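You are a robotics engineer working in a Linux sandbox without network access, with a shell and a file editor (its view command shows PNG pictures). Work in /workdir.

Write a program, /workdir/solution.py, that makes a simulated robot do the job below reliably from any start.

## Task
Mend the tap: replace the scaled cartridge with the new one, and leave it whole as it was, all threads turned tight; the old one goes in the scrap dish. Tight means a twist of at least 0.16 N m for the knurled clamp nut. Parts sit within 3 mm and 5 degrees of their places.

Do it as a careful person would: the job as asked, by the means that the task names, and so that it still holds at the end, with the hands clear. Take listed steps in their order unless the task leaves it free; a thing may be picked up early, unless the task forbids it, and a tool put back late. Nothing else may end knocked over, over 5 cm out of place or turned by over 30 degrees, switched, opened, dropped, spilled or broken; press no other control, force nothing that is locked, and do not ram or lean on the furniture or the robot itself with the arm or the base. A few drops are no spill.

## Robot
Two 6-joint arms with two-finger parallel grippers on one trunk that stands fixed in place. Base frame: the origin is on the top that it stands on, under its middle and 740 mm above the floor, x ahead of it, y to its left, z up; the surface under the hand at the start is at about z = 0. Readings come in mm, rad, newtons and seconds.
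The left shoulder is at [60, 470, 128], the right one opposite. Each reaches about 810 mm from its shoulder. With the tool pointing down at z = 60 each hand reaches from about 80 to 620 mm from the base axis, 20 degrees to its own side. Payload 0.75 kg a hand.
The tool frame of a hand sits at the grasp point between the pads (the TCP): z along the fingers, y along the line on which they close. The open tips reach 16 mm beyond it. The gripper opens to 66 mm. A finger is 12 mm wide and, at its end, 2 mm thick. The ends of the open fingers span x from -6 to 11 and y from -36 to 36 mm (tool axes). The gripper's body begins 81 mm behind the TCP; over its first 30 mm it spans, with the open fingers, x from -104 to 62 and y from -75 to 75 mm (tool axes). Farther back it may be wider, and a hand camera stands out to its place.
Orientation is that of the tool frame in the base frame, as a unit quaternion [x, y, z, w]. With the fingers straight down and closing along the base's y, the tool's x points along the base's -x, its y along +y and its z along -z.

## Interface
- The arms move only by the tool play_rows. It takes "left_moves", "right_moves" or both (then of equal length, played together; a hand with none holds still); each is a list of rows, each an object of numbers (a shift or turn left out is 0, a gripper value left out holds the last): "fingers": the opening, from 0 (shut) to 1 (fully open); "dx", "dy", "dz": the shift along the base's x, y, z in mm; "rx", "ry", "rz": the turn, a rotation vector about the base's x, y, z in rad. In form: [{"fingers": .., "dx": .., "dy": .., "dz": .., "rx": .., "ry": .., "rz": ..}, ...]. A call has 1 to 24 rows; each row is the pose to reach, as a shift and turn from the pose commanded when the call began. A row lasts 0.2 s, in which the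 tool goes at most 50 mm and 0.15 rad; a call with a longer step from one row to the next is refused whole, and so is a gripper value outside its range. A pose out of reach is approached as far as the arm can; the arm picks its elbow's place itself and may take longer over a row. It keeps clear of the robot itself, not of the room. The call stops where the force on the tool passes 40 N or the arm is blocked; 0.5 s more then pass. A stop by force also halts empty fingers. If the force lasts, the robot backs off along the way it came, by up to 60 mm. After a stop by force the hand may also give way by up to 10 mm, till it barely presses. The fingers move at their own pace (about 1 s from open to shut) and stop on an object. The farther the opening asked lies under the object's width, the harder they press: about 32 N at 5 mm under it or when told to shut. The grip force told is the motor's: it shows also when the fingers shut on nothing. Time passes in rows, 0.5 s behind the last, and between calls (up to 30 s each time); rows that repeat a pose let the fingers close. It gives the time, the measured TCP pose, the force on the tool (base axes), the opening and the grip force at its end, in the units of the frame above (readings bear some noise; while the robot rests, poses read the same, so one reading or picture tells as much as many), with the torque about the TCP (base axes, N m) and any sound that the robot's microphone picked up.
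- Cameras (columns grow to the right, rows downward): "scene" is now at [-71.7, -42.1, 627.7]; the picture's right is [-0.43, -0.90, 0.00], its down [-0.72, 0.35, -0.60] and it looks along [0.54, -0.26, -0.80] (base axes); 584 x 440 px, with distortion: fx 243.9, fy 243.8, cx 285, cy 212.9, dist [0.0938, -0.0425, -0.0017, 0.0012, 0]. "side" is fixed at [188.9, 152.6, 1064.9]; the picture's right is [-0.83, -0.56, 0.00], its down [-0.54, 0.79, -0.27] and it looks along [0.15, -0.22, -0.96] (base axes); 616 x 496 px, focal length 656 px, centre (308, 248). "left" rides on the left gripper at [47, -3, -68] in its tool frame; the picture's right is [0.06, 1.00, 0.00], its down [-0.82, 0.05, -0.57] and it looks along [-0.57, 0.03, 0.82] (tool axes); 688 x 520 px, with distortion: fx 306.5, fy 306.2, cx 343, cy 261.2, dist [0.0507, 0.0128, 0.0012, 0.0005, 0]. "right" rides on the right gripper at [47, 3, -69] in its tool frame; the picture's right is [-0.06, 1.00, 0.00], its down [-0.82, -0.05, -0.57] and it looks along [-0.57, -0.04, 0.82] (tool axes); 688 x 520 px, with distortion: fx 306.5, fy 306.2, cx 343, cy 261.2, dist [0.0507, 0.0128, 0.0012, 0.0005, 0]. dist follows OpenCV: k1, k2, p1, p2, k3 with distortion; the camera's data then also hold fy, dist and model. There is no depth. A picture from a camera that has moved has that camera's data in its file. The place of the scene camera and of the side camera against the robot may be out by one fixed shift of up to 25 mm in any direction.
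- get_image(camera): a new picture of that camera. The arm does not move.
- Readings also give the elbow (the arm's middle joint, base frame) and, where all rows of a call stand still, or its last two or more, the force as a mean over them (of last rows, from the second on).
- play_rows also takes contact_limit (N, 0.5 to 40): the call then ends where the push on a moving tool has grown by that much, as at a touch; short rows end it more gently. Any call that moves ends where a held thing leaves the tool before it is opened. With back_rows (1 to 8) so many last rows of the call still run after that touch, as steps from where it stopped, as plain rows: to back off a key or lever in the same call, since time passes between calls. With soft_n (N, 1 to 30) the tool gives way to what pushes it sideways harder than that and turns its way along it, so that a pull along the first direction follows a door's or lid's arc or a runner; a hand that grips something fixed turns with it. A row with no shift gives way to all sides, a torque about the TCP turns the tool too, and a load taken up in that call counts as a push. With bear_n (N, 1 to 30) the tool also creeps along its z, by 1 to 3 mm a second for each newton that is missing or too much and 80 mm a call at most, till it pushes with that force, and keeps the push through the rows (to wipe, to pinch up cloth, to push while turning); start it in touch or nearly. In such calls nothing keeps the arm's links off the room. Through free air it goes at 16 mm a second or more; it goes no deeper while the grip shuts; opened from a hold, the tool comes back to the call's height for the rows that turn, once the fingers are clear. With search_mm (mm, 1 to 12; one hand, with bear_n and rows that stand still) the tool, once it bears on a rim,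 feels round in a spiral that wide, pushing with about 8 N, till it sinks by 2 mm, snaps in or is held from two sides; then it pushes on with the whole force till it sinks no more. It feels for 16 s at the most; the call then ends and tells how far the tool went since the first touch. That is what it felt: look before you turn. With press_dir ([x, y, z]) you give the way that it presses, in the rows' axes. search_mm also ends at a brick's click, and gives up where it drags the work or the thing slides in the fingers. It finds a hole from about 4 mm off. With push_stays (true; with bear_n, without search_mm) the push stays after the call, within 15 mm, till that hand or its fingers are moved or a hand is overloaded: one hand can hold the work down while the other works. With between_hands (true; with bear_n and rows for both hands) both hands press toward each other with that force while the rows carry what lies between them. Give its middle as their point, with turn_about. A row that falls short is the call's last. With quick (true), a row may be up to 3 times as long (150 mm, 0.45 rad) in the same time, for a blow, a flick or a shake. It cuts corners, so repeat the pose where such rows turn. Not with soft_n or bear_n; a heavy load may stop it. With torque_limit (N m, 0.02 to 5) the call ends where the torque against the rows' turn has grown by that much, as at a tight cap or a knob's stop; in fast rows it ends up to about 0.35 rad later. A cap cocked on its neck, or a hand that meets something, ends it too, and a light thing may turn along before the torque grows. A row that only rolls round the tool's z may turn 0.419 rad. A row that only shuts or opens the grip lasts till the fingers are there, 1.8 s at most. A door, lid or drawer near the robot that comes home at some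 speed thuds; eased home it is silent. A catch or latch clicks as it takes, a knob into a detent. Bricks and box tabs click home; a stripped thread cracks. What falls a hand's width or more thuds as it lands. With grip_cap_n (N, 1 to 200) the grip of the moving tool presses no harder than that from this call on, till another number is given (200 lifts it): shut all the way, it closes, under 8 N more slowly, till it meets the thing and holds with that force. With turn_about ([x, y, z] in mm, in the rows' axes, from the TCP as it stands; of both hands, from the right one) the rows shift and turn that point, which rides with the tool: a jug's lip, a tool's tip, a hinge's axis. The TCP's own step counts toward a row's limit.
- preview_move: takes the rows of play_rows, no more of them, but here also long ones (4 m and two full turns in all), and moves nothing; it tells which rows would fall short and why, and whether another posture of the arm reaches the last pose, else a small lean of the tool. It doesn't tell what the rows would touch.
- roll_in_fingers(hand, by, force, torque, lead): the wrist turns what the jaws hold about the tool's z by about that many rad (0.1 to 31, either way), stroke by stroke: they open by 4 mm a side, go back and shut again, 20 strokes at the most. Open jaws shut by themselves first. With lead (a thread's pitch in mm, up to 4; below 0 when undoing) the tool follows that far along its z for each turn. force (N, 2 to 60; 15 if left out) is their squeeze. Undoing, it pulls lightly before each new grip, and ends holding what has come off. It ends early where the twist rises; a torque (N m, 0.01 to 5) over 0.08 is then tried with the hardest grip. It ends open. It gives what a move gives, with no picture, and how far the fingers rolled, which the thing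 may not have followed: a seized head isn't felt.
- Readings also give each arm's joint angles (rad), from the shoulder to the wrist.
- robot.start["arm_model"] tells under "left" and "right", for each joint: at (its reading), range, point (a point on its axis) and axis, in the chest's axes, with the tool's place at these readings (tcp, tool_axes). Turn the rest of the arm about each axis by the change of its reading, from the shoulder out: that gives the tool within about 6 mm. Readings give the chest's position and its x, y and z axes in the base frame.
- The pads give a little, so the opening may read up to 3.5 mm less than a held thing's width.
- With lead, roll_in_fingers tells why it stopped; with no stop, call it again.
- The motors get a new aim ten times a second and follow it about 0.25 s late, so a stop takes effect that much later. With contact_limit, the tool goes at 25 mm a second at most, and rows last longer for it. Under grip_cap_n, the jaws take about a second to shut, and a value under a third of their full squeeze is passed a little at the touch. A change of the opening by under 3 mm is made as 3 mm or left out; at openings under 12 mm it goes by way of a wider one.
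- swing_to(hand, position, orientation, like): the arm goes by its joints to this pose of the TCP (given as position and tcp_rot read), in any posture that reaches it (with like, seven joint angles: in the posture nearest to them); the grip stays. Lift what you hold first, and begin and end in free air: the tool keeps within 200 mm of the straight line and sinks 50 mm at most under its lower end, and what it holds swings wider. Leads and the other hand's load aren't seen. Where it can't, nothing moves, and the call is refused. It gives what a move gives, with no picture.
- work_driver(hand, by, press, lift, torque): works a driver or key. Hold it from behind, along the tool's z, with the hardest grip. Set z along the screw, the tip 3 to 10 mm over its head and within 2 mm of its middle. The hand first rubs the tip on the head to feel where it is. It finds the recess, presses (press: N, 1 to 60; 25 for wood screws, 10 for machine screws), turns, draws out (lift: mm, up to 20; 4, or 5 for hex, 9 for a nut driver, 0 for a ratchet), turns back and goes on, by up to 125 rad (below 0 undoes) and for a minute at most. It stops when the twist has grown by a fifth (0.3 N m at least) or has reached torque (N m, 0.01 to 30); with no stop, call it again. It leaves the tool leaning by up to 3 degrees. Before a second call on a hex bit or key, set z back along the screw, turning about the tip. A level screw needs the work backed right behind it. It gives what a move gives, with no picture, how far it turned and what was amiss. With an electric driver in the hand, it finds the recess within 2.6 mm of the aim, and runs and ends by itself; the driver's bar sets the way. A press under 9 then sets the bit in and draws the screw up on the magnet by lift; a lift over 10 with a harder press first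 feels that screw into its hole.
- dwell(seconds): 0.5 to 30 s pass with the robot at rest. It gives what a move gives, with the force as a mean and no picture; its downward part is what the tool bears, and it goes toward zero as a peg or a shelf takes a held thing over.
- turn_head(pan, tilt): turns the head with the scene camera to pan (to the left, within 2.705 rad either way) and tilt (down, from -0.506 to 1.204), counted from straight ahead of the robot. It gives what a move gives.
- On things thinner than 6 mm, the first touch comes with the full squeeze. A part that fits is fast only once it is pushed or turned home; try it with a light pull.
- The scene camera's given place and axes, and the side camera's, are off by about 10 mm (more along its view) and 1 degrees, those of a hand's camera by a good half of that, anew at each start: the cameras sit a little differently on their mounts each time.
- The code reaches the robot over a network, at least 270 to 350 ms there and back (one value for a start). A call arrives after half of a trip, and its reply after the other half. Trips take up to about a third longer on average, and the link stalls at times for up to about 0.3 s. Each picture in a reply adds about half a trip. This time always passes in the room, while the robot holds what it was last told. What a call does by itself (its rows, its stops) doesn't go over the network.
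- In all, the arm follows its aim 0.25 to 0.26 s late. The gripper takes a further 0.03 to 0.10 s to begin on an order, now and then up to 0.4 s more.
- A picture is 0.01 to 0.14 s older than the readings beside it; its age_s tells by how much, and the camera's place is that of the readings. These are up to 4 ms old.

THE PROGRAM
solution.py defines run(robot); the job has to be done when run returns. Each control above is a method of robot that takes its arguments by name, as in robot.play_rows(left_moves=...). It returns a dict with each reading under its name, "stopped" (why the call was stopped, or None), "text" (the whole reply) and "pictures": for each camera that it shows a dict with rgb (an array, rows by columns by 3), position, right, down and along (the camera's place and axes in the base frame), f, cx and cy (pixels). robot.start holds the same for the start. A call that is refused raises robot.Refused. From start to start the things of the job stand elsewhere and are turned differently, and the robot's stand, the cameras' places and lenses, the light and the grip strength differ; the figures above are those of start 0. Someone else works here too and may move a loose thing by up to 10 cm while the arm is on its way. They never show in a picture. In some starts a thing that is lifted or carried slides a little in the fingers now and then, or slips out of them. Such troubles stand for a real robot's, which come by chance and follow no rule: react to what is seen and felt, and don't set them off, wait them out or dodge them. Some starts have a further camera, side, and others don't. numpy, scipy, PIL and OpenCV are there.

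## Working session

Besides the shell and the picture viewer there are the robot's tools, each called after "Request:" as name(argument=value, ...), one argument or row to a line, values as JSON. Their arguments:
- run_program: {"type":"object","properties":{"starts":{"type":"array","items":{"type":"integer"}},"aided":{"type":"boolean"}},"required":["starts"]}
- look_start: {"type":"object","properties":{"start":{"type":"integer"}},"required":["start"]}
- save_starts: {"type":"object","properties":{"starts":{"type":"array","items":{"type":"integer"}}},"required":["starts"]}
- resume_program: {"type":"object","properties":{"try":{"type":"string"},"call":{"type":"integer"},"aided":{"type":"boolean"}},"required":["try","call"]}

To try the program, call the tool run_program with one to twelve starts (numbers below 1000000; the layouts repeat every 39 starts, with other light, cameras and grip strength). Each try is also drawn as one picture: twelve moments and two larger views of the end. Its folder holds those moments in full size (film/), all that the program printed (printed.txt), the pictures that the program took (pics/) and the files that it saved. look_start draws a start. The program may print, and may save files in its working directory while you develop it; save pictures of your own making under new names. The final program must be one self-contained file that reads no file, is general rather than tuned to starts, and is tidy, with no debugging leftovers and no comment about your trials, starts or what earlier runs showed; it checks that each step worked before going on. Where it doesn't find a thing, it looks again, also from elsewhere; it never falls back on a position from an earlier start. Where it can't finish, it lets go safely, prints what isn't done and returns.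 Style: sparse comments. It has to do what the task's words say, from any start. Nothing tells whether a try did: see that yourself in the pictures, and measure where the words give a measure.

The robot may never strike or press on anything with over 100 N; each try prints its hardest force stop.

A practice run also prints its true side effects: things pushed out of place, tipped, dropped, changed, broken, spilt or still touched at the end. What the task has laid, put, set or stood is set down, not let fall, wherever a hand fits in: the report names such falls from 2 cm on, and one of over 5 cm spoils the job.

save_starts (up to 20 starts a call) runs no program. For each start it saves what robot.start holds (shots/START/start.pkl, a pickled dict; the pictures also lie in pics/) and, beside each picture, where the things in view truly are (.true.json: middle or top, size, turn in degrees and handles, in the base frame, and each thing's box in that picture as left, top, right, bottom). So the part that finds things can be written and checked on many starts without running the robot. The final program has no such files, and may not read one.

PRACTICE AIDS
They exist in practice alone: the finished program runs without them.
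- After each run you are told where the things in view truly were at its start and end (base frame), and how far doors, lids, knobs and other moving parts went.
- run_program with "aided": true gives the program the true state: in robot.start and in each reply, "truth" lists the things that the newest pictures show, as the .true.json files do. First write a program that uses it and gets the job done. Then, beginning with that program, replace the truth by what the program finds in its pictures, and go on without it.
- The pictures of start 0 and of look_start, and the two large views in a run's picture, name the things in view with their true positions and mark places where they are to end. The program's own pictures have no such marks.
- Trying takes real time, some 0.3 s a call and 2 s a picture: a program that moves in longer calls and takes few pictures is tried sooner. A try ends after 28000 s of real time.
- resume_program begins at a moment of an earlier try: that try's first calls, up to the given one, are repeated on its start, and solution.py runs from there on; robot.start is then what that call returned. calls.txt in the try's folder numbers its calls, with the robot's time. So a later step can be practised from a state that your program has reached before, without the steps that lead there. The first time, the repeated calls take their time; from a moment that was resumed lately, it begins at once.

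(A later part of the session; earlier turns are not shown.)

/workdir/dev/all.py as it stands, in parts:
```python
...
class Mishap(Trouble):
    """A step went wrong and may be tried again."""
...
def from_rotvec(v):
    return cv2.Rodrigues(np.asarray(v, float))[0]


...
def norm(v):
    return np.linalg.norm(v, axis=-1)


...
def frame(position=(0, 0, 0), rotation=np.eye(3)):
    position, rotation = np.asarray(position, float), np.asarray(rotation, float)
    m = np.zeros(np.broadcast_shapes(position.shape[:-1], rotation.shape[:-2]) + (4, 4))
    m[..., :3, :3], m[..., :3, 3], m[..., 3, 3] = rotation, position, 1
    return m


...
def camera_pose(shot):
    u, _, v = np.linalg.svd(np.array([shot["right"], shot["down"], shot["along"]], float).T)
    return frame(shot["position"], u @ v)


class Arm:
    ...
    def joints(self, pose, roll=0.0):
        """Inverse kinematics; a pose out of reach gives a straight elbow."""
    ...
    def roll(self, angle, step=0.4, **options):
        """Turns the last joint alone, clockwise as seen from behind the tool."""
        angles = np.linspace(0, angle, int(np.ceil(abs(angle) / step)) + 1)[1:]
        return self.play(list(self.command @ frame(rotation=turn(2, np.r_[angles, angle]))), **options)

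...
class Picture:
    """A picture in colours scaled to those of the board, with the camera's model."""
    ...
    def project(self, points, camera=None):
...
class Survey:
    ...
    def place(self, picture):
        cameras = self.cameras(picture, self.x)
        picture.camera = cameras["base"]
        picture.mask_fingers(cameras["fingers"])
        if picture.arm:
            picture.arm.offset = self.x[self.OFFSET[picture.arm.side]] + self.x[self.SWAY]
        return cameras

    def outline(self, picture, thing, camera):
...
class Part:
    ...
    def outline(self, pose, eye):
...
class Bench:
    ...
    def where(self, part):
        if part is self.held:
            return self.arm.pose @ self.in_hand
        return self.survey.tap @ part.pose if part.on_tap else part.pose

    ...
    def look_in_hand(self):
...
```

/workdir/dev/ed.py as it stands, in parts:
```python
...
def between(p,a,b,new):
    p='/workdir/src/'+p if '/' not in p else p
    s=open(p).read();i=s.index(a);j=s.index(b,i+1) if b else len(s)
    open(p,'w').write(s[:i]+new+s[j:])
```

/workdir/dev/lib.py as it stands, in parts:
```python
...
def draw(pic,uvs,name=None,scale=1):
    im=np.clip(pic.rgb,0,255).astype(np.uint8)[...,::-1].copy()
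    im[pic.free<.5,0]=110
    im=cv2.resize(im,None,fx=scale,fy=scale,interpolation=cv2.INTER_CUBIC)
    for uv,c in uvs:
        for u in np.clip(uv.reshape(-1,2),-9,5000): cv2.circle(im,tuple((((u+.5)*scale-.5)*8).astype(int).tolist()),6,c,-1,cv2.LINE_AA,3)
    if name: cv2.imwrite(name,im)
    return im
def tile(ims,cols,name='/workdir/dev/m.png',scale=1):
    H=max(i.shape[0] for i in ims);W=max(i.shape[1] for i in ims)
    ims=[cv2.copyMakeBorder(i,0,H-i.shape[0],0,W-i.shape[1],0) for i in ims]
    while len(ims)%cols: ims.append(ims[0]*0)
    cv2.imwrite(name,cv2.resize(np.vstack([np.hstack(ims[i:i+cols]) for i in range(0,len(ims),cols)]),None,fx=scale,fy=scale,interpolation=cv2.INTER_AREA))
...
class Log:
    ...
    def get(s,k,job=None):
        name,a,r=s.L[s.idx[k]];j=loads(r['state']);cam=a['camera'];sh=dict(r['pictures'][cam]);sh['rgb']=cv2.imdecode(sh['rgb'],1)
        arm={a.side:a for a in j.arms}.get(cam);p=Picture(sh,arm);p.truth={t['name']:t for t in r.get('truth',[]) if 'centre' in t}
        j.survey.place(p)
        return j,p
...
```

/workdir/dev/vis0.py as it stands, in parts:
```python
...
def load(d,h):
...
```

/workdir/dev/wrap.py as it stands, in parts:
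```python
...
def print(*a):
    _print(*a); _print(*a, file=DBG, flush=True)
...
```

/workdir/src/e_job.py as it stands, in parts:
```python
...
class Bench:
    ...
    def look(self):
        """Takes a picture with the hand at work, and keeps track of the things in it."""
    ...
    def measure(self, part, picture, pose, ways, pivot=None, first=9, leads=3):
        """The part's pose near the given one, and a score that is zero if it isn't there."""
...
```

```bash
cd /workdir && cp solution_035.py solution.py && awk '/== 11 /,0' runs/036_start200/dbg.txt | cut -c1-170 | head -120; grep -n "dbg" src/*.py | cut -c1-190
```

```text
 438 p82  == 11 fit the shroud t 816 real 1421
 438 p82   plan shroud fit_on left [-40.45   8.  ] [347.36  17.16  98.  ]
 440 p83     look 36 48 [347.82  16.15] 64.21 [ 0.09  0.08  0.21 -0.44  0.2  -0.29]
 440 p83     measure shroud outline 0.48 colour 1.0 [-0.12  1.31  0.  ] tilt [0. 0.] spin 0.0 at [349.48 224.37   8.  ]
 440 p83        settle 0 [ 0.44  1.67 -3.31] [0.27 0.49 0.2 ]
 440 p83        settle 0 [  0.44   1.67 -56.81] [0.27 0.49 0.2 ]
 441 p83        settle 1 [ 0.6   0.32 -4.39] [ 0.02  0.14 -0.05]
 442 p83        settle 2 [ 0.14  0.3  -0.47] [ 0.02  0.13 -0.01]
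 443 p84     look 23 29 [347.08  15.93] 64.26 [ 0.03  0.36  0.34  0.02  0.19 -0.01]
 443 p84     measure shroud outline 0.6 colour 1.0 [0.   0.08 0.  ] tilt [0. 0.] spin 0.0 at [349.48 224.45   8.  ]
 443 p84        settle 0 [ 0.24  0.37 -1.82] [ 0.02  0.1  -0.04]
 444 p84     grip 50.9
 446 p85     look 37 37 [347.65  16.04] 64.14 [ 0.41 -0.09  0.14  0.47  0.22 -0.1 ]
 446 p85     measure shroud outline 0.62 colour 1.0 [ 0.28  0.06 -0.36] tilt [ 0.45 -0.35] spin 0.0 at [348.47 224.28  85.29]
 446 p85     measure shroud outline 0.62 colour 1.0 [ 0.06 -0.03  0.1 ] tilt [ 0.34 -0.26] spin 0.0 at [348.54 224.25  85.39]
 446 p85     measure shroud outline 0.62 colour 1.0 [ 0.04 -0.03  0.06] tilt [ 0.37 -0.28] spin 0.0 at [348.51 224.25  85.35]
 446 p85     in hand [ 7.85  0.23 48.12] [-7.99 -0.27] width 50.9
 448 p86     look 32 32 [347.34  16.57] 64.13 [-0.59 -0.3  -0.4  -0.35 -0.36  0.24]
 448 p86     measure shroud outline 0.64 colour 1.0 [ 0.01  0.01 -0.  ] tilt [ 0.19 -0.01] spin 0.0 at [348.56  17.66 180.71]
 448 p86     measure shroud outline 0.65 colour 1.0 [ 0.06 -0.05  0.04] tilt [0.08 0.09] spin 0.0 at [348.62  17.61 180.75]
 448 p86     measure shroud outline 0.65 colour 1.0 [ 0.09 -0.09  0.04] tilt [0.06 0.11] spin 0.0 at [348.65  17.57 180.75]
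 448 p86     in hand [ 7.85  0.24 48.12] [-7.99 -0.27] width 50.9
 448 p86        settle 0 [-1.22 -1.09  1.29] [-0.01 -0.19  0.05]
 448 p86        settle 0 [ -1.22  -1.09 -25.71] [-0.01 -0.19  0.05]
 449 p86        settle 1 [-1.46  1.78 -1.35] [-0.3  -0.41  0.18]
 450 p86        settle 2 [ 0.21  1.6  -1.51] [-0.64 -0.09 -0.34]
 451 p87     look 33 33 [347.22  16.81] 64.14 [-0.25 -0.27 -0.24 -0.22 -0.13  0.03]
 451 p87     measure shroud outline 0.65 colour 1.0 [-0.    0.01  0.06] tilt [ 0.11 -0.66] spin 0.0 at [346.91  14.95 156.51]
 451 p87     measure shroud outline 0.66 colour 1.0 [ 0.04 -0.08 -0.  ] tilt [ 0.01 -0.55] spin 0.0 at [346.95  14.87 156.5 ]
 451 p87     measure shroud outline 0.65 colour 1.0 [ 0.06 -0.06 -0.  ] tilt [-0.   -0.55] spin 0.0 at [346.98  14.89 156.5 ]
 451 p87     in hand [ 7.85  0.25 48.06] [-7.99 -0.27] width 50.9
 451 p87        settle 0 [ 0.31  1.86 -8.01] [-0.66 -0.11 -0.3 ]
 452 p87        settle 1 [ 0.92 -0.19 -0.92] [-0.94 -0.37  0.28]
 453 p87        settle 2 [ 0.01  0.   -1.08] [-0.6  -0.59  0.  ]
 454 p87        drive lag 0.0 res -2.32 went 4.14 miss [-0.31  0.57] z 194.11 F [ 10.2 -15.6   4.3] 50.9 
 455 p87        drive lag 0.0 res -2.03 went 8.92 miss [-0.36  0.58] z 185.19 F [ 11.5 -20.    5.5] 50.7 
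 456 p87        drive lag 0.0 res -2.4 went 8.11 miss [-0.37  0.6 ] z 177.08 F [ 11.  -19.1   4.7] 50.7 
 457 p87        drive lag 0.0 res -2.05 went 8.68 miss [-0.44  0.2 ] z 168.4 F [ 11.4 -18.4   4.8] 50.7 
 458 p87        drive lag 3.71 res -2.55 went 4.29 miss [-0.36  0.06] z 164.11 F [  9.4 -14.8   3.3] 50.7 
 459 p87        drive lag 2.52 res -2.98 went 4.7 miss [ 0.31 -0.48] z 159.42 F [ 10.  -16.7   3.2] 50.7 
 460 p87        drive lag 3.31 res -2.94 went 6.21 miss [-0.07 -0.63] z 153.21 F [  9.5 -13.5   2.5] 50.7 
 461 p87        drive lag 2.82 res -2.51 went 3.99 miss [-0.01 -0.32] z 149.22 F [  9.5 -14.8   3.1] 50.7 
 462 p87        drive lag 8.54 res 1.74 went 1.28 miss [0.03 0.08] z 147.94 F [  9.3 -14.    7.3] 50.7 
 463 p87        drive lag 15.48 res 5.56 went 0.06 miss [0.07 0.01] z 147.88 F [  7.1 -12.2  10.7] 50.7 
 464 p87        drive lag 22.24 res 7.53 went 0.24 miss [ 0.47 -0.7 ] z 147.64 F [  5.8 -10.   12.2] 50.7 
 465 p87        drive lag 29.23 res 8.96 went 0.01 miss [ 0.58 -0.82] z 147.63 F [ 3.5 -6.4 12.8] 50.7 
 466 p87        drive lag 35.94 res 12.3 went 0.29 miss [ 0.65 -0.81] z 147.34 F [-1.9  3.7 13.9] 50.7 
 467 p87        drive lag 39.91 res 15.71 went 3.03 miss [ 0.78 -1.2 ] z 144.31 F [-1.   0.3 18.1] 50.7 
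 468 p87        drive lag 40.2 res 17.64 went 3.21 miss [ 1.26 -1.36] z 141.1 F [ 3.5 -5.4 21.5] 50.4 
 472 p88     look 37 37 [347.06  17.26] 64.08 [-0.64 -0.41 -0.55  0.01 -0.46  0.46]
 472 p88     measure shroud outline 0.56 colour 1.0 [ 1.72 -2.33  0.34] tilt [0. 0.] spin 0.0 at [346.97  16.47  98.34]
 473 p88        settle 0 [  2.17  -2.73 -18.96] [ 0.06 -0.08 -0.01]
 474 p88        settle 1 [-0.39  0.35 -5.19] [ 0.1   0.09 -0.01]
 475 p88        settle 2 [0.04 0.26 0.41] [-0.17 -0.09  0.03]
 476 p88        drive lag 0.93 res -0.93 went 3.07 miss [-0.13  1.19] z 178.58 F [ 11.9 -18.3   6.2] 28.9 
 477 p88        drive lag 4.65 res -0.25 went 0.28 miss [-0.09  0.52] z 178.3 F [  8.5 -13.3   5.5] 28.9 
 478 p88        drive lag 11.6 res 3.39 went 0.05 miss [-0.35  0.16] z 178.24 F [ 5.7 -8.7  8. ] 28.9 
 479 p88        drive lag 18.39 res 7.94 went 0.21 miss [-0.01 -0.32] z 178.03 F [ 3.8 -6.4 12. ] 28.9 
 480 p88        drive lag 25.14 res 12.11 went 0.25 miss [ 0.14 -0.55] z 177.79 F [  8.2 -11.2  17.8] 28.9 
 481 p88        drive lag 31.66 res 15.36 went 0.48 miss [ 0.25 -0.76] z 177.3 F [ 6.6 -9.9 20.7] 28.9 
 482 p88        drive lag 35.1 res 14.54 went 0.06 miss [ 0.44 -0.81] z 177.24 F [ 1.3 -1.4 17.5] 28.9 
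 483 p88        drive lag 38.6 res 17.68 went 0.0 miss [ 0.37 -0.85] z 177.24 F [ 2.2 -4.2 21.4] 28.9 
 484 p88        drive lag 41.6 res 17.87 went 0.5 miss [ 0.31 -0.42] z 176.74 F [ 0.7 -1.7 20.9] 28.8 snap
 490 p89     look 35 35 [347.03  17.47] 64.08 [-0.68 -0.19 -0.25 -0.33 -0.16  0.23]
 490 p89     measure shroud outline 0.58 colour 1.0 [ 0.13  0.03 -0.84] tilt [0. 0.] spin 0.0 at [347.07  16.72  97.33]
 490 p89     measure shroud outline 0.53 colour 1.0 [-0.23  0.09  0.  ] tilt [0. 0.] spin 0.0 at [346.85  16.82  98.  ]
 490 p89     stem 0.62 [-1.68  1.34]
 490 p89  == 12 fit the lever t 900 real 1584
 490 p89   plan lever fit_on left [-81.65   4.  ] [345.21  18.92 160.  ]
 492 p90     look 66 68 [348.37  17.62] 64.19 [-0.09 -0.4  -0.25 -0.03  0.04  0.02]
 492 p90     measure lever outline 0.58 colour 1.0 [0.23 2.45 0.  ] tilt [0. 0.] spin -0.24 at [220.33 101.6    8.  ]
 492 p90        settle 0 [ 0.67  3.05 -3.41] [0.64 0.07 0.16]
 493 p90        settle 1 [ 0.58  0.04 -1.71] [-0.26 -0.13 -0.12]
 493 p90        settle 0 [  0.58   0.04 -81.21] [-0.26 -0.13 -0.12]
 494 p90        settle 1 [-0.38  0.87 -3.15] [0.18 0.13 0.18]
 495 p90        settle 2 [-0.93  0.5  -2.16] [0.11 0.04 0.23]
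 496 p91     look 33 33 [348.59  18.07] 64.14 [ 0.3  -0.29 -0.34 -0.2  -0.2  -0.36]
 496 p91     measure lever outline 0.55 colour 1.0 [-0.12  0.5   0.  ] tilt [0. 0.] spin 0.13 at [220.21 102.1    8.  ]
 496 p91        settle 0 [-0.96  1.12 -3.64] [0.12 0.06 0.28]
 497 p91        settle 1 [-0.77  1.04 -1.39] [ 0.3   0.12 -0.01]
 498 p91        settle 2 [ 0.54 -0.12  0.11] [-0.06 -0.07 -0.15]
 499 p91     grip 46.6
 501 p92     look 39 42 [348.69  17.7 ] 64.17 [-0.18 -0.5  -0.36  0.21 -0.08  0.21]
 501 p92     measure lever outline 0.63 colour 1.0 [ 0.15 -0.44 -0.42] tilt [ 0.26 -0.75] spin -1.61 at [218.32 102.5   85.08]
 501 p92     measure lever outline 0.63 colour 1.0 [ 0.13 -0.08  0.07] tilt [ 0.17 -0.15] spin 0.07 at [218.45 102.42  85.16]
 501 p92     measure lever outline 0.63 colour 1.0 [ 0.03 -0.22 -0.08] tilt [ 0.17 -0.17] spin 0.13 at [218.35 102.28  85.  ]
 501 p92     in hand [ 1.65  0.08 20.71] [-3.56 -0.25] width 46.6
 503 p93     look 22 22 [347.41  17.58] 64.12 [-0.09 -0.13 -0.13 -0.14 -0.09 -0.08]
 503 p93     measure lever outline 0.62 colour 1.0 [0.13 0.02 0.11] tilt [-0.14 -0.14] spin -0.04 at [347.55  19.21 181.27]
 503 p93     measure lever outline 0.62 colour 1.0 [ 0.01 -0.23 -0.12] tilt [-0.23  1.16] spin 0.45 at [347.56  18.98 181.15]
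 503 p93     measure lever outline 0.62 colour 1.0 [ 0.02 -0.28 -0.1 ] tilt [-0.23  1.27] spin 0.32 at [347.57  18.93 181.18]
 503 p93     in hand [ 1.65  0.22 20.6 ] [-3.56 -0.25] width 46.6
 503 p93        settle 0 [-2.31  0.1   0.73] [-0.14  0.14 -0.1 ]
 504 p93        settle 1 [-1.68  0.66  0.66] [-0.15  0.14 -0.  ]
 504 p93        settle 0 [-1.68  0.66 -5.84] [-0.15  0.14 -0.  ]
 505 p93        settle 1 [ 0.18 -0.28  2.65] [-0.91 -0.69  0.05]
 506 p93        settle 2 [ 0.73 -0.14 -4.51] [0.32 0.08 0.05]
 507 p93        settle 3 [ 0.34 -0.43 -0.54] [ 0.12  0.08 -0.01]
 508 p93        drive lag 0.0 res -2.68 went 4.01 miss [-0.32  0.34] z 192.69 F [ 14.5 -21.4   5.7] 46.6 
 509 p93        drive lag 2.76 res -1.0 went 1.24 miss [0.12 0.15] z 191.45 F [ 14.2 -20.7   7.2] 46.6 
 510 p93        drive lag 6.62 res -0.22 went 0.14 miss [0.07 0.22] z 191.31 F [ 12.5 -19.4   7.5] 46.6 
 511 p93        drive lag 5.98 res -2.75 went 7.64 miss [-1.24  0.69] z 183.67 F [ 11.4 -19.4   4.6] 46.5 
 512 p93        drive lag 9.29 res -0.21 went 0.18 miss [-1.09  0.47] z 183.48 F [ 13.8 -21.3   7.9] 46.4 
 513 p93        drive lag 15.89 res 3.53 went 0.4 miss [-0.74 -0.  ] z 183.08 F [ 12.4 -19.2  11.1] 46.4 
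 514 p93        drive lag 22.33 res 0.65 went 0.56 miss [-0.61  0.  ] z 182.52 F [ 2.1 -3.6  3.7] 46.4 
 515 p93        drive lag 27.54 res 9.47 went 1.79 miss [-0.67  0.04] z 180.73 F [ 13.6 -20.3  17.5] 46.4 
 519 p94     look 22 22 [347.12  17.84] 64.04 [-0.1  -0.08 -0.11 -0.1  -0.12  0.02]
 519 p94     measure lever outline 0.58 colour 1.0 [ 0.65 -1.29  1.66] tilt [0. 0.] spin -2.4 at [346.34  18.14 161.73]
 520 p94        settle 0 [ 0.61 -4.28 -7.  ] [-0.38 -0.24  0.03]
 521 p94        settle 1 [-1.35 -1.54 -4.06] [ 0.08  0.22 -0.01]
 522 p94        settle 2 [-1.05  0.45  5.02] [-0.09  0.06 -0.03]
 523 p94        settle 3 [ 0.44 -0.74 -4.64] [ 0.22  0.05 -0.12]
 524 p94        settle 4 [-0.49  0.44 -0.03] [0.26 0.16 0.13]
 525 p94        drive lag 0.7 res -0.17 went 3.3 miss [-1.88  1.87] z 205.05 F [ 13.  -20.2   8.1] 15.1 
 526 p94        drive lag 2.52 res -2.89 went 2.18 miss [-0.76  0.45] z 202.86 F [  9.2 -13.5   3.3] 15.1 
 527 p94        drive lag 6.36 res 0.35 went 0.16 miss [-0.7   0.41] z 202.71 F [ 10.5 -15.8   7.3] 15.1 
 528 p94        drive lag 13.17 res 4.05 went 0.19 miss [-0.54  0.17] z 202.52 F [  9.8 -15.8  11. ] 15.0 
 529 p94        drive lag 19.94 res 4.37 went 0.24 miss [-0.21 -0.21] z 202.28 F [ 3.  -4.8  8. ] 15.0 
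 530 p94        drive lag 26.03 res 11.41 went 0.91 miss [-0.18 -0.89] z 201.37 F [  8.8 -11.2  17.4] 15.1 
 531 p94        drive lag 32.9 res 14.17 went 0.13 miss [-0.15 -1.03] z 201.25 F [ 5.1 -8.4 19.1] 15.1 
src/a_base.py:229:            dbg("   STOP", stopped, self.width, self.pose[:3, 3])
src/a_base.py:288:            dbg("      settle", n, miss, np.degrees(spin))
src/a_base.py:330:            dbg("      drive lag", lag, "res", self.resistance(way), "went", went, "miss", miss, "z", self.pose[2, 3], "F", self.force, self.width, self.heard)
src/e_job.py:67:            dbg("   resync", arm.sag * 1e3)
src/e_job.py:92:            dbg("   look" if doubt == 0 else "   search", agree, shown, survey.tap[:2, 3], np.degrees(heading(survey.tap[:3, 0])), survey.x[survey.SWAY] * 1e3)
src/e_job.py:174:        dbg("calib", np.degrees(self.survey.x[:6]), self.survey.x[6:9], np.degrees(self.survey.x[12:18]), self.survey.x[18:21])
src/e_job.py:191:        dbg("facing", np.array(scores))
src/e_job.py:201:        dbg("   measure", part.name, "outline", outline, "colour", colour, (pose - start)[:3, 3], "tilt", np.degrees(pose[:2, 2]), "spin", np.degrees(spin), "at", pose[:3, 3
src/e_job.py:245:        dbg("   free", near.sum(), (sample(picture.likeness("green"), uv) * near).sum(), shown)
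src/e_job.py:268:            dbg("  find", part.name, scores.max(), pose[:2, 3])
src/e_job.py:284:        dbg("  find dish", found[best], self.dish.colour_match(pictures[best], pose))
src/e_job.py:324:        dbg("   in hand", self.in_hand[:3, 3], np.degrees(self.in_hand[:2, 2]), "width", self.arm.width)
src/f_job.py:145:        dbg("   grip", arm.width)
src/f_job.py:192:        dbg("   down at", self.where(part)[:3, 3])
src/f_job.py:214:        dbg("   dish", 4 * (sample(picture.likeness("tan"), uv) * picture.shows(uv)).sum())
src/f_job.py:315:        dbg("   stem", score, np.degrees(pose[:2, 2]))
src/f_job.py:337:                dbg(" plan", part.name, finish.__name__, arm.side, np.degrees([yaw, tilt]), target[:3, 3])
src/f_job.py:379:        dbg("   grip", arm.width, arm.moment)
src/f_job.py:388:                dbg("   stroke", arm.moment, arm.force, arm.width, arm.pose[:3, 3])
src/f_job.py:396:            dbg("   turn", self.arm.sense * self.arm.reading[5], self.arm.moment, self.arm.force, self.arm.width, self.arm.pose[:3, 3])
src/f_job.py:453:            dbg(" plan", part.name, "righting", plan[0].side, np.degrees(plan[1:3]), plan[3][:3, 3], plan[3][:3, 2])
```

```bash
cd /workdir && sed -n 193,235p src/e_job.py; sed -n 308,330p src/e_job.py; grep -n "== 11" -A16 runs/036_start228/dbg.txt | cut -c1-150; ls -d runs/*/log.pkl.00 | sed 's/runs.//;s/.log.*//' | tr '\n' ' '; cat dev/ed.py; nproc
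```

```text
        self.facing_known = True

    def measure(self, part, picture, pose, ways, pivot=None, first=9, leads=3):
        """The part's pose near the given one, and a score that is zero if it isn't there."""
        start = pose
        pose, outline = part.fit(picture, pose, ways, pivot, first, self.standing(part), leads)
        colour = part.colour_match(picture, pose)[0]
        spin = lever_turn(picture, pose) if part is self.lever else 0.0
        dbg("   measure", part.name, "outline", outline, "colour", colour, (pose - start)[:3, 3], "tilt", np.degrees(pose[:2, 2]), "spin", np.degrees(spin), "at", pose[:3, 3])
        if outline < part.least or colour < LEAST_COLOUR:
            return pose, 0.0
        return pose @ flat(0, 0, spin), outline

    def measure_anyhow(self, part, picture, pose):
        """The same for a part that may have fallen over."""
        ways = [8 * ALONG_X, 8 * ALONG_Y]
        found = [self.measure(part, picture, pose, ways)]
        if part.height > 1.5 * part.radius:
            found.append(self.measure(part, picture, part.reversed(pose), ways))
            found += [self.measure(part, picture, laid, ways + [0.3 * ABOUT_Z], pose[:3, 3], 7, 1)
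                      for laid in part.laid(pose[:3, 3], ALL_ROUND)]
        return max(found, key=lambda result: result[1] + 0.03 * upright(result[0]))

    def confirm(self, part, picture, across=7.0, height=0.0):
        """Whether a standing part is seen about where it should be; notes its place."""
        pose = self.where(part)
        ways = [across * ALONG_X, across * ALONG_Y] + [0.15 * ABOUT_Z] * int(lying(pose))
        if part.on_tap and part in (self.old, self.new):
            pose, ways = self.on_axis(part, pose[2, 3]), ROCKING
        pose, score = self.measure(part, picture, pose, ways + [height * ALONG_Z] * (height > 0))
        if score:
            part.pose = np.linalg.inv(self.survey.tap) @ pose if part.on_tap else pose
        return score > 0

    def expect(self, part, picture, across=7.0, height=0.0):
        part.lost = not self.confirm(part, picture, across, height)
        if part.lost:
            raise Mishap("the " + part.name + " isn't where it should be")

    def unexplained(self, picture, *ignored):
        """The picture without the things whose places are known."""
        shapes = [apply(self.survey.plate, box(PLATE_HALF, BOARD_TOP, PLATE_TOP))]
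        for part, pose in self.standing():
            for pose in self.viewpoints(self.arm, centre, 3):
                self.travel(pose, FULL_OPEN)
                picture = self.look()
                if at_tap and self.find_on_tap(part, picture) or self.find(part, [picture]):
                    return
        raise Trouble("the " + part.name + " was not found")

    def look_in_hand(self):
        picture, part, tool = self.look(), self.held, self.arm.pose
        x, y, z = np.c_[tool[:3, :3].T, np.zeros((3, 3))]
        pitch, best = np.roll(y, 3), 0.0
        # A turn in the fingers is believed only where it fits clearly better.
        for ways in ([4 * x, y, 4 * z], [4 * x, y, 4 * z, 0.1 * pitch], [10 * x, 10 * z, 0.3 * pitch]):
            pose, score = self.measure(part, picture, self.where(part), ways, self.arm.tips, 7)
            if score > best + 0.015 + 0.25 / part.height:
                best, self.in_hand = score, np.linalg.inv(tool) @ pose
        dbg("   in hand", self.in_hand[:3, 3], np.degrees(self.in_hand[:2, 2]), "width", self.arm.width)
        tru(part)
        if not best:
            raise Mishap("the " + part.name + " isn't seen between the fingers")
        return picture
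558: 433 p83  == 11 fit the shroud t 824 real 1369
559- 433 p83   plan shroud fit_on right [-76.49   0.  ] [354.27 -42.73  98.  ]
560- 436 p84     look 0 0 [354.26 -42.69] 114.61 [-0.05 -0.41 -0.56 -0.27 -0.23 -0.28]
561- 436 p84     measure shroud outline 0.6 colour 1.0 [0.29 0.05 0.  ] tilt [0. 0.] spin 0.0 at [ 420.31 -274.46    8.  ]
562- 436 p84        settle 0 [-3.7  -1.6  -5.66] [-0.42  0.59  0.06]
563- 437 p84        settle 1 [-0.5   0.37 -4.03] [ 0.23 -0.41 -0.22]
564- 437 p84        settle 0 [ -0.5    0.37 -57.53] [ 0.23 -0.41 -0.22]
565- 438 p84        settle 1 [-0.29 -0.4  -6.91] [-0.1   0.43  0.08]
566- 439 p84        settle 2 [-0.43 -0.6  -0.33] [-0.14  0.48  0.07]
567- 440 p85     look 0 0 [354.25 -42.68] 114.61 [-0.03 -0.26 -0.39  0.01 -0.23  0.05]
568- 440 p85     measure shroud outline 0.5 colour 1.0 [-0.37  0.03  0.  ] tilt [0. 0.] spin 0.0 at [ 419.94 -274.43    8.  ]
569- 440 p85        settle 0 [-0.71 -0.61 -1.72] [-0.14  0.46  0.09]
570- 441 p85     grip 50.2
571- 443 p86     look 0 0 [354.23 -42.65] 114.6 [-0.03 -0.37 -0.7   0.02 -0.5   0.05]
572- 443 p86     measure shroud outline 0.64 colour 0.99 [-0.17  0.14  0.57] tilt [0.85 0.34] spin 0.0 at [ 419.34 -274.01   85.95]
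573- 443 p86     measure shroud outline 0.64 colour 0.99 [0. 0. 0.] tilt [0.85 0.34] spin 0.0 at [ 419.34 -274.01   85.95]
574- 443 p86     measure shroud outline 0.64 colour 0.99 [0. 0. 0.] tilt [0.85 0.34] spin 0.0 at [ 419.34 -274.01   85.95]
026_start59 027_start103 027_start111 027_start112 027_start47 027_start62 028_start103 029_start111 030_start122 030_start127 030_start137 030_start145 030_start150 030_start151 031_start150 032_start111 033_start159 033_start189 033_start43 033_start46 033_start48 033_start50 033_start51 033_start52 036_start200 036_start228 def edit(p,*pairs):
    p='/workdir/src/'+p if '/' not in p else p
    s=open(p).read()
    for a,b in pairs:
        assert s.count(a)==1,(a,s.count(a)); s=s.replace(a,b)
    open(p,'w').write(s)
def between(p,a,b,new):
    p='/workdir/src/'+p if '/' not in p else p
    s=open(p).read();i=s.index(a);j=s.index(b,i+1) if b else len(s)
    open(p,'w').write(s[:i]+new+s[j:])
2
```

```bash
cd /workdir/dev && cat > t30.py <<'E'
from lib import *
import lib
G=Log('036_start228')
def saved(j,k,width,run='035_start228'):
    f=glob.glob(f'/workdir/runs/{run}/pics/{k:03d}_*.png')[0];sh=json.load(open(f[:-3]+'json'));sh['rgb']=cv2.imread(f)[...,::-1].copy()
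    arm={a.side:a for a in j.arms}[f.split('_')[-1][:-4]]
    arm.reading=arm.joints(camera_pose(sh)@np.linalg.inv(arm.given_mount));arm.width=width;j.arm=arm
    p=Picture(sh,arm);j.survey.place(p);return p
if __name__=='__main__':
    lib.VERBOSE=True
    j,_=G.get(86);h0=j.in_hand.copy();ims=[]
    for k in (505,507,514,519,537,539,554,561):
        if k==537: j.in_hand=h0.copy()
        p=saved(j,k,50.2);j.look=lambda:p;print(k);t=time.time()
        try: j.look_in_hand()
        except Mishap as e: print(e)
        print('   t',round(time.time()-t,2))
        ims.append(draw(p,[(p.project(j.shroud.outline(j.where(j.shroud),p.camera[:3,3])[0]),(255,0,255))]))
    tile(ims,4,scale=.6)
E
python3 t30.py | cut -c1-120
```

```text
505
   measure shroud outline 0.35 colour 0.8 [-0.06 -0.54  5.64] tilt [ 0.69 -0.17] spin 0.0 at [ 421.92 -274.61   92.95]
   measure shroud outline 0.4 colour 0.85 [ 0.74 -1.89  4.23] tilt [-0.69  5.7 ] spin 0.0 at [ 422.66 -276.5    97.18]
   measure shroud outline 0.5 colour 1.0 [-0.32  1.84 16.72] tilt [0.22 1.81] spin 0.0 at [ 422.34 -274.66  113.9 ]
   in hand [ 2.69  0.03 19.22] [1.92 0.25] width 50.2
   t 0.81
507
   measure shroud outline 0.41 colour 0.88 [ 0.19 -2.24 -0.01] tilt [-0.77  1.32] spin 0.0 at [371.79 -58.43 187.42]
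   measure shroud outline 0.41 colour 0.89 [-0.4  -0.09 -0.55] tilt [-0.33 -1.21] spin 0.0 at [371.39 -58.52 186.87]
   measure shroud outline 0.4 colour 0.89 [ 0.01  0.04 -0.93] tilt [-0.25 -1.61] spin 0.0 at [371.8  -58.39 186.49]
   in hand [ 0.45 -0.16 19.21] [1.92 0.25] width 50.2
   t 0.67
514
   measure shroud outline 0.22 colour 0.9 [ 1.75 -6.98  2.7 ] tilt [0.23 1.11] spin 0.0 at [ 453.09 -181.14   86.92]
   measure shroud outline 0.3 colour 0.94 [ 2.01 -6.03 -0.22] tilt [ 1.64 -5.57] spin 0.0 at [ 453.35 -180.2    84.  ]
   measure shroud outline 0.36 colour 1.0 [ 1.09 -5.18  0.47] tilt [  3.08 -12.4 ] spin 0.0 at [ 452.43 -179.34   84.69]
   in hand [-4.84 -0.16 18.65] [-11.91   0.25] width 50.2
   t 0.74
519
   measure shroud outline 0.27 colour 1.0 [ 0.05 -1.1  -0.35] tilt [ 0.99 -2.05] spin 0.0 at [ 447.85 -173.38   83.16]
   measure shroud outline 0.4 colour 1.0 [-1.34 -0.65 -0.54] tilt [ 1.89 -6.11] spin 0.0 at [ 446.45 -172.93   82.97]
   measure shroud outline 0.43 colour 1.0 [ 1.5  -6.75 -0.73] tilt [ 1.97 -6.46] spin 0.0 at [ 447.96 -179.68   82.24]
   in hand [-11.77  -1.61  21.15] [-16.31   0.25] width 50.2
   t 0.65
537
   measure shroud outline 0.49 colour 0.9 [ 0.66 -0.9  -0.34] tilt [0.81 0.32] spin 0.0 at [ 450.84 -170.39   81.91]
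   measure shroud outline 0.49 colour 0.9 [ 0.04 -0.03  0.  ] tilt [0.74 0.38] spin 0.0 at [ 450.88 -170.42   81.91]
   measure shroud outline 0.49 colour 0.9 [ 0.04 -0.03  0.  ] tilt [0.73 0.38] spin 0.0 at [ 450.88 -170.42   81.91]
   in hand [ 2.18 -0.31 46.16] [-0.12  0.25] width 50.2
   t 0.53
539
   measure shroud outline 0.53 colour 1.0 [-0.08  0.18  0.13] tilt [-0.08 -0.15] spin 0.0 at [356.34 -41.86 184.87]
   measure shroud outline 0.53 colour 1.0 [-0.12  0.07 -0.  ] tilt [ 0.04 -0.24] spin 0.0 at [356.21 -41.79 184.87]
   measure shroud outline 0.53 colour 1.0 [-0.01  0.01 -0.04] tilt [-0.03 -0.19] spin 0.0 at [356.33 -41.85 184.84]
   in hand [ 2.35 -0.21 46.03] [-0.12  0.25] width 50.2
   t 0.5
554
   measure shroud outline 0.27 colour 1.0 [-1.78  1.56 -1.92] tilt [ 0.11 -0.15] spin 0.0 at [ 450.47 -170.69   89.2 ]
   measure shroud outline 0.29 colour 1.0 [ 0.03  0.83 -4.67] tilt [ 6.7  -5.31] spin 0.0 at [ 452.29 -171.42   86.46]
   measure shroud outline 0.39 colour 1.0 [-14.9   11.62   9.  ] tilt [ 17.49 -13.75] spin 0.0 at [ 437.36 -160.62  100.
   in hand [21.26 -0.21 37.05] [-22.2    0.25] width 50.2
   t 0.8
561
   measure shroud outline 0.4 colour 1.0 [ 0.58 -0.05 -0.09] tilt [-0.48  0.97] spin 0.0 at [ 451.15 -176.15   80.13]
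   measure shroud outline 0.4 colour 1.0 [-0.05  0.08  0.04] tilt [-0.57  1.03] spin 0.0 at [ 451.1  -176.07   80.17]
   measure shroud outline 0.61 colour 1.0 [-7.15  5.59  1.02] tilt [ 20.47 -15.41] spin 0.0 at [ 444.   -170.56   81.15]
   in hand [28.75  0.1  32.73] [-44.1    0.25] width 50.2
   t 0.55
```

View /workdir/dev/m.png

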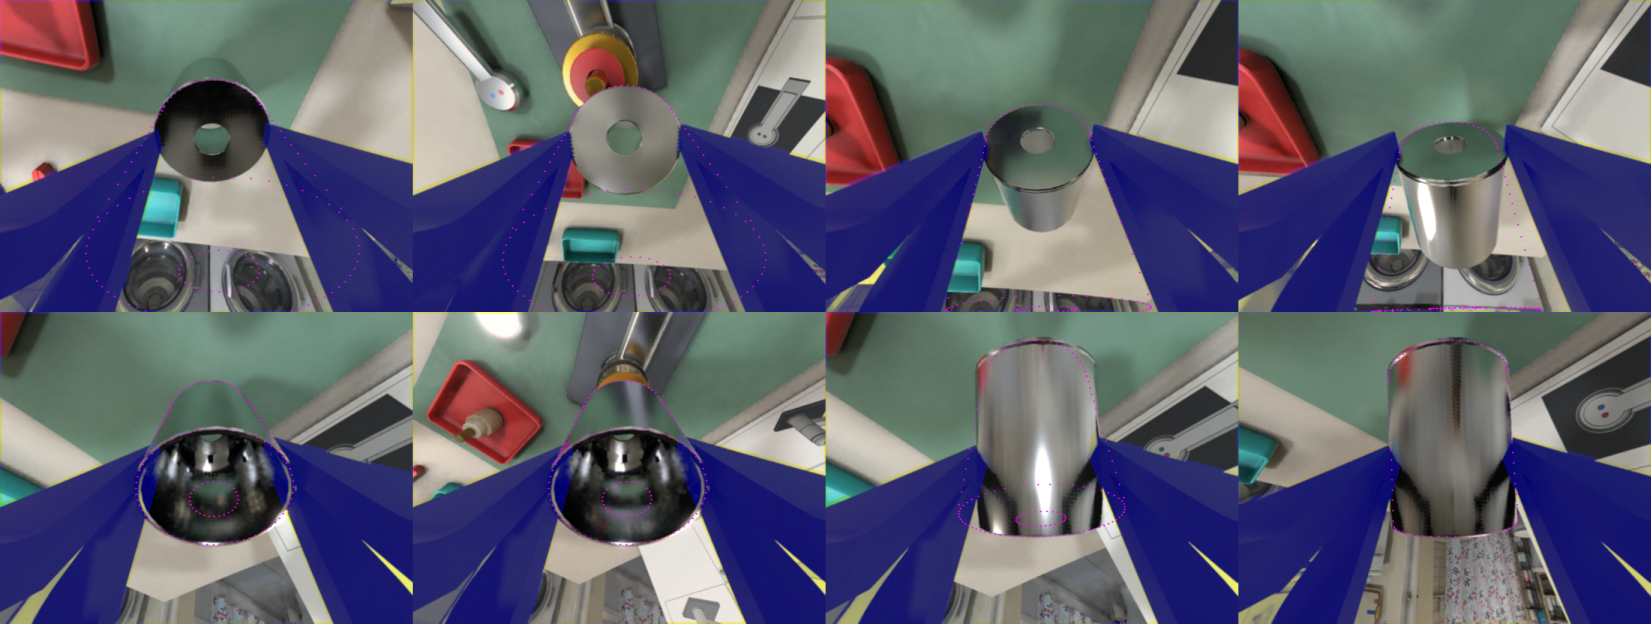

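```bash
cd /workdir/dev && python3 - <<'E'
from ed import *
between('e_job.py','    def look_in_hand(self):',None,'''    def look_in_hand(self):
        picture, part, tool, tips = self.look(), self.held, self.arm.pose, self.arm.tips
        x, y, z = np.c_[tool[:3, :3].T, np.zeros((3, 3))]
        pitch, was, best = np.roll(y, 3), self.where(part), 0.0
        # A turn or a long slide in the fingers is believed only where it fits clearly better.
        better = 0.015 + 0.25 / part.height
        for ways in ([4 * x, y, 4 * z], [4 * x, y, 4 * z, 0.1 * pitch], [10 * x, 10 * z, 0.3 * pitch]):
            pose, score = self.measure(part, picture, self.where(part), ways, tips, 7)
            if score > best + better:
                best, self.in_hand = score, np.linalg.inv(tool) @ pose
        if not part.thin and (best < 0.5 or norm((self.where(part) - was)[:3, 3]) > 3):
            for swing in np.array([0, -1, 1, -2, 2, -3, 3]) * 0.35:
                axes = from_rotvec(swing * tool[:3, 1]) @ was[:3, :3]
                half = axes[:, 2] * part.height / 2
                ways = [np.r_[half, 0, 0, 0], np.r_[12 * np.cross(axes[:, 2], tool[:3, 1]), 0, 0, 0], 0.18 * pitch]
                pose, score = self.measure(part, picture, frame(tips - half, axes), ways, tips, 11)
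                if score > best + better:
                    best, self.in_hand = score, np.linalg.inv(tool) @ pose
        dbg("   in hand", self.in_hand[:3, 3], np.degrees(self.in_hand[:2, 2]), "width", self.arm.width)
        tru(part)
        if not best:
            raise Mishap("the " + part.name + " isn't seen between the fingers")
        return picture
''')
E
tail -c 200 ../src_bak35/e_job.py | cat -A | tail -4; python3 t30.py | cut -c1-100
```

```text
        tru(part)$
        if not best:$
            raise Mishap("the " + part.name + " isn't seen between the fingers")$
        return picture$
505
   measure shroud outline 0.35 colour 0.8 [-0.06 -0.54  5.64] tilt [ 0.69 -0.17] spin 0.0 at [ 421.9
   measure shroud outline 0.4 colour 0.85 [ 0.74 -1.89  4.23] tilt [-0.69  5.7 ] spin 0.0 at [ 422.6
   measure shroud outline 0.5 colour 1.0 [-0.32  1.84 16.72] tilt [0.22 1.81] spin 0.0 at [ 422.34 -
   measure shroud outline 0.67 colour 1.0 [ -0.36   0.18 -27.71] tilt [0.53 0.5 ] spin 0.0 at [ 421.
   measure shroud outline 0.54 colour 1.0 [  0.31  -2.75 -29.62] tilt [-2.24 12.27] spin 0.0 at [ 42
   measure shroud outline 0.51 colour 1.0 [ 2.63 -9.87 27.11] tilt [ 2.62 -8.42] spin 0.0 at [ 422.0
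   measure shroud outline 0.52 colour 0.93 [  3.92 -17.97 -23.91] tilt [-8.57 38.85] spin 0.0 at [ 4
   measure shroud outline 0.44 colour 0.99 [  4.13 -16.95  10.35] tilt [  6.52 -25.21] spin 0.0 at [
   measure shroud outline 0.5 colour 0.99 [  3.76 -17.13 -20.63] tilt [-10.23  45.67] spin 0.0 at [ 
   measure shroud outline 0.32 colour 1.0 [  4.7  -19.46   7.03] tilt [ 12.72 -52.57] spin 0.0 at [ 
   in hand [ 3.72 -0.25 74.42] [0.57 0.25] width 50.2
   t 1.72
507
   measure shroud outline 0.34 colour 1.0 [ 0.64 -3.23 -5.02] tilt [-0.54 -0.01] spin 0.0 at [372.43
   measure shroud outline 0.36 colour 1.0 [ 0.89 -5.78 -0.67] tilt [-1.43  5.05] spin 0.0 at [373.32
   measure shroud outline 0.34 colour 1.0 [  2.47 -14.    -0.28] tilt [-2.74 12.6 ] spin 0.0 at [374
   measure shroud outline 0.47 colour 1.0 [  3.13 -16.41 -25.37] tilt [-2.94 13.77] spin 0.0 at [374
   measure shroud outline 0.49 colour 1.0 [  3.89 -20.97 -23.05] tilt [-5.47 28.58] spin 0.0 at [377
   measure shroud outline 0.35 colour 0.88 [  2.11 -12.89  18.96] tilt [  1.86 -13.47] spin 0.0 at [
   measure shroud outline 0.64 colour 1.0 [  3.81 -20.8  -19.69] tilt [-7.19 38.95] spin 0.0 at [378
   measure shroud outline 0.34 colour 0.33 [-0.05  0.68 -7.33] tilt [  6.61 -39.25] spin 0.0 at [368
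   measure shroud outline 0.62 colour 1.0 [  3.03 -15.92 -24.82] tilt [-7.56 41.2 ] spin 0.0 at [379
   measure shroud outline 0.35 colour 1.0 [  1.04  -4.96 -12.38] tilt [  7.63 -44.58] spin 0.0 at [3
   in hand [-37.82  -0.26  58.79] [39.96  0.25] width 50.2
   t 1.6
514
   measure shroud outline 0.36 colour 0.18 [-0.74  1.23  1.53] tilt [-7.73 38.56] spin 0.0 at [ 458.
   measure shroud outline 0.36 colour 0.18 [-0.85  1.71  1.17] tilt [-7.64 38.15] spin 0.0 at [ 458.
   measure shroud outline 0.6 colour 0.37 [  3.82 -17.71  23.24] tilt [-10.87  53.04] spin 0.0 at [ 
   measure shroud outline 0.4 colour 0.23 [  5.23 -25.94 -22.95] tilt [-8.25 40.99] spin 0.0 at [ 46
   measure shroud outline 0.6 colour 0.37 [  6.31 -30.7   -6.51] tilt [-10.86  53.02] spin 0.0 at [ 
   measure shroud outline 0.36 colour 0.22 [  1.01  -5.85 -26.92] tilt [-2.86 15.72] spin 0.0 at [ 4
   measure shroud outline 0.6 colour 0.37 [  5.65 -27.71 -16.72] tilt [-10.86  53.02] spin 0.0 at [ 
   measure shroud outline 0.32 colour 0.72 [  2.83 -12.66  19.83] tilt [-3.15 17.12] spin 0.0 at [ 4
   measure shroud outline 0.46 colour 0.0 [ -3.43  16.48 -10.82] tilt [-11.56  55.92] spin 0.0 at [ 
   measure shroud outline 0.34 colour 1.0 [  3.77 -16.77  26.98] tilt [  2.93 -11.68] spin 0.0 at [ 
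   in hand [-4.84  0.   18.27] [-11.18   0.25] width 50.2
   t 1.52
519
   measure shroud outline 0.26 colour 1.0 [ 0.24 -1.86 -0.66] tilt [ 0.83 -1.32] spin 0.0 at [ 448.1
   measure shroud outline 0.38 colour 1.0 [-0.26 -4.13 -1.32] tilt [ 1.91 -6.19] spin 0.0 at [ 447.6
   measure shroud outline 0.43 colour 1.0 [ 0.85 -3.84 -0.42] tilt [ 1.94 -6.31] spin 0.0 at [ 448.5
   measure shroud outline 0.28 colour 0.83 [  3.71 -15.36  30.82] tilt [-0.62  5.17] spin 0.0 at [ 4
   measure shroud outline 0.26 colour 0.95 [ 1.55 -6.1  21.56] tilt [-3.8  19.35] spin 0.0 at [ 449.
   measure shroud outline 0.37 colour 1.0 [  4.88 -20.77  24.09] tilt [  5.83 -23.89] spin 0.0 at [ 
   measure shroud outline 0.29 colour 0.54 [  5.49 -25.6  -16.92] tilt [-6.46 31.15] spin 0.0 at [ 4
   measure shroud outline 0.36 colour 1.0 [  7.11 -31.    13.71] tilt [  6.64 -27.57] spin 0.0 at [ 
   measure shroud outline 0.41 colour 0.0 [-5.87 27.25 13.24] tilt [-10.35  48.22] spin 0.0 at [ 445
   measure shroud outline 0.41 colour 1.0 [  6.44 -28.01  12.67] tilt [ 12.24 -53.43] spin 0.0 at [ 
   in hand [-12.34  -1.15  21.34] [-16.15   0.25] width 50.2
   t 1.82
537
   measure shroud outline 0.49 colour 0.9 [ 0.66 -0.9  -0.34] tilt [0.81 0.32] spin 0.0 at [ 450.84 
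   measure shroud outline 0.49 colour 0.9 [ 0.04 -0.03  0.  ] tilt [0.74 0.38] spin 0.0 at [ 450.88 
   measure shroud outline 0.49 colour 0.9 [ 0.04 -0.03  0.  ] tilt [0.73 0.38] spin 0.0 at [ 450.88 
   measure shroud outline 0.49 colour 0.91 [ 1.05 -0.8   0.79] tilt [0.25 0.75] spin 0.0 at [ 450.9 
   measure shroud outline 0.53 colour 0.95 [ 16.43 -12.87  -8.65] tilt [-16.07  13.32] spin 0.0 at [
   measure shroud outline 0.44 colour 0.78 [ 8.89 -6.9  -2.95] tilt [ 7.92 -5.19] spin 0.0 at [ 450.
   measure shroud outline 0.46 colour 0.9 [ 11.96  -9.5  -13.18] tilt [-19.37  15.85] spin 0.0 at [ 
   measure shroud outline 0.45 colour 1.0 [ 19.9  -15.    18.95] tilt [ 28.72 -21.39] spin 0.0 at [ 
   measure shroud outline 0.45 colour 0.5 [ 32.81 -25.68  -9.12] tilt [-42.64  33.47] spin 0.0 at [ 
   measure shroud outline 0.41 colour 1.0 [ 21.88 -16.59  14.11] tilt [ 32.53 -24.38] spin 0.0 at [ 
   in hand [-27.88  -0.2   53.39] [21.15  0.25] width 50.2
   t 1.76
539
   measure shroud outline 0.57 colour 1.0 [ 0.53 -0.09 -0.37] tilt [-16.91  12.85] spin 0.0 at [380.
   measure shroud outline 0.52 colour 0.99 [0.03 0.64 0.53] tilt [-17.18  13.05] spin 0.0 at [380.9 
   measure shroud outline 0.51 colour 1.0 [-0.25  0.18  0.6 ] tilt [-17.27  13.12] spin 0.0 at [380.
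   in hand [-28.36   0.05  53.76] [21.15  0.25] width 50.2
   t 0.55
554
   measure shroud outline 0.32 colour 1.0 [-1.42  2.13 -2.9 ] tilt [-16.63  13.  ] spin 0.0 at [ 475
   measure shroud outline 0.27 colour 1.0 [-2.12  0.88 -7.79] tilt [-11.56   9.01] spin 0.0 at [ 474
   measure shroud outline 0.32 colour 1.0 [ 9.36 -7.32 -2.55] tilt [-24.9   19.52] spin 0.0 at [ 485
   measure shroud outline 0.31 colour 1.0 [ 4.96 -3.89 -7.64] tilt [-13.01  10.15] spin 0.0 at [ 465
   measure shroud outline 0.33 colour 1.0 [ 16.28 -12.8  -18.97] tilt [-22.38  17.53] spin 0.0 at [ 
   measure shroud outline 0.32 colour 1.0 [ 1.14 -0.9  -5.11] tilt [11.07 -8.73] spin 0.0 at [ 453.2
   measure shroud outline 0.32 colour 1.0 [ 24.86 -19.61  -9.88] tilt [-37.25  29.31] spin 0.0 at [ 
   measure shroud outline 0.37 colour 1.0 [-7.2   5.61  9.9 ] tilt [ 20.06 -15.75] spin 0.0 at [ 436
   measure shroud outline 0.32 colour 1.0 [ 29.72 -23.36 -25.92] tilt [-43.01  33.92] spin 0.0 at [ 
   measure shroud outline 0.46 colour 1.0 [-1.85  1.42 10.1 ] tilt [ 25.55 -20.02] spin 0.0 at [ 434
   in hand [24.95 -0.11 29.93] [-32.41   0.25] width 50.2
   t 1.97
561
   measure shroud outline 0.5 colour 1.0 [-0.07 -0.33  0.11] tilt [ 8.66 -6.17] spin 0.0 at [ 445.66
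   measure shroud outline 0.5 colour 1.0 [-0.05  0.05 -0.04] tilt [ 8.77 -6.26] spin 0.0 at [ 445.61
   measure shroud outline 0.59 colour 1.0 [-1.37  1.05 -4.14] tilt [ 18.92 -14.2 ] spin 0.0 at [ 444
   measure shroud outline 0.45 colour 0.98 [-6.15  4.86  6.74] tilt [12.54 -9.2 ] spin 0.0 at [ 446.
   measure shroud outline 0.37 colour 1.0 [ 3.58 -2.78  1.36] tilt [ 0.84 -0.07] spin 0.0 at [ 464.2
   measure shroud outline 0.64 colour 1.0 [-1.15  0.9   1.02] tilt [ 21.74 -16.41] spin 0.0 at [ 443
   measure shroud outline 0.32 colour 1.0 [-21.09  16.65  12.63] tilt [-17.03  13.85] spin 0.0 at [ 
   measure shroud outline 0.43 colour 1.0 [  4.43  -3.53 -11.47] tilt [ 27.78 -21.14] spin 0.0 at [ 
   measure shroud outline 0.28 colour 1.0 [-4.84  3.83  3.31] tilt [-34.79  27.64] spin 0.0 at [ 470
   measure shroud outline 0.32 colour 1.0 [ 18.18 -13.89  27.89] tilt [ 44.17 -34.08] spin 0.0 at [ 
   in hand [29.42 -0.13 32.3 ] [-45.24   0.25] width 50.2
   t 1.95
```

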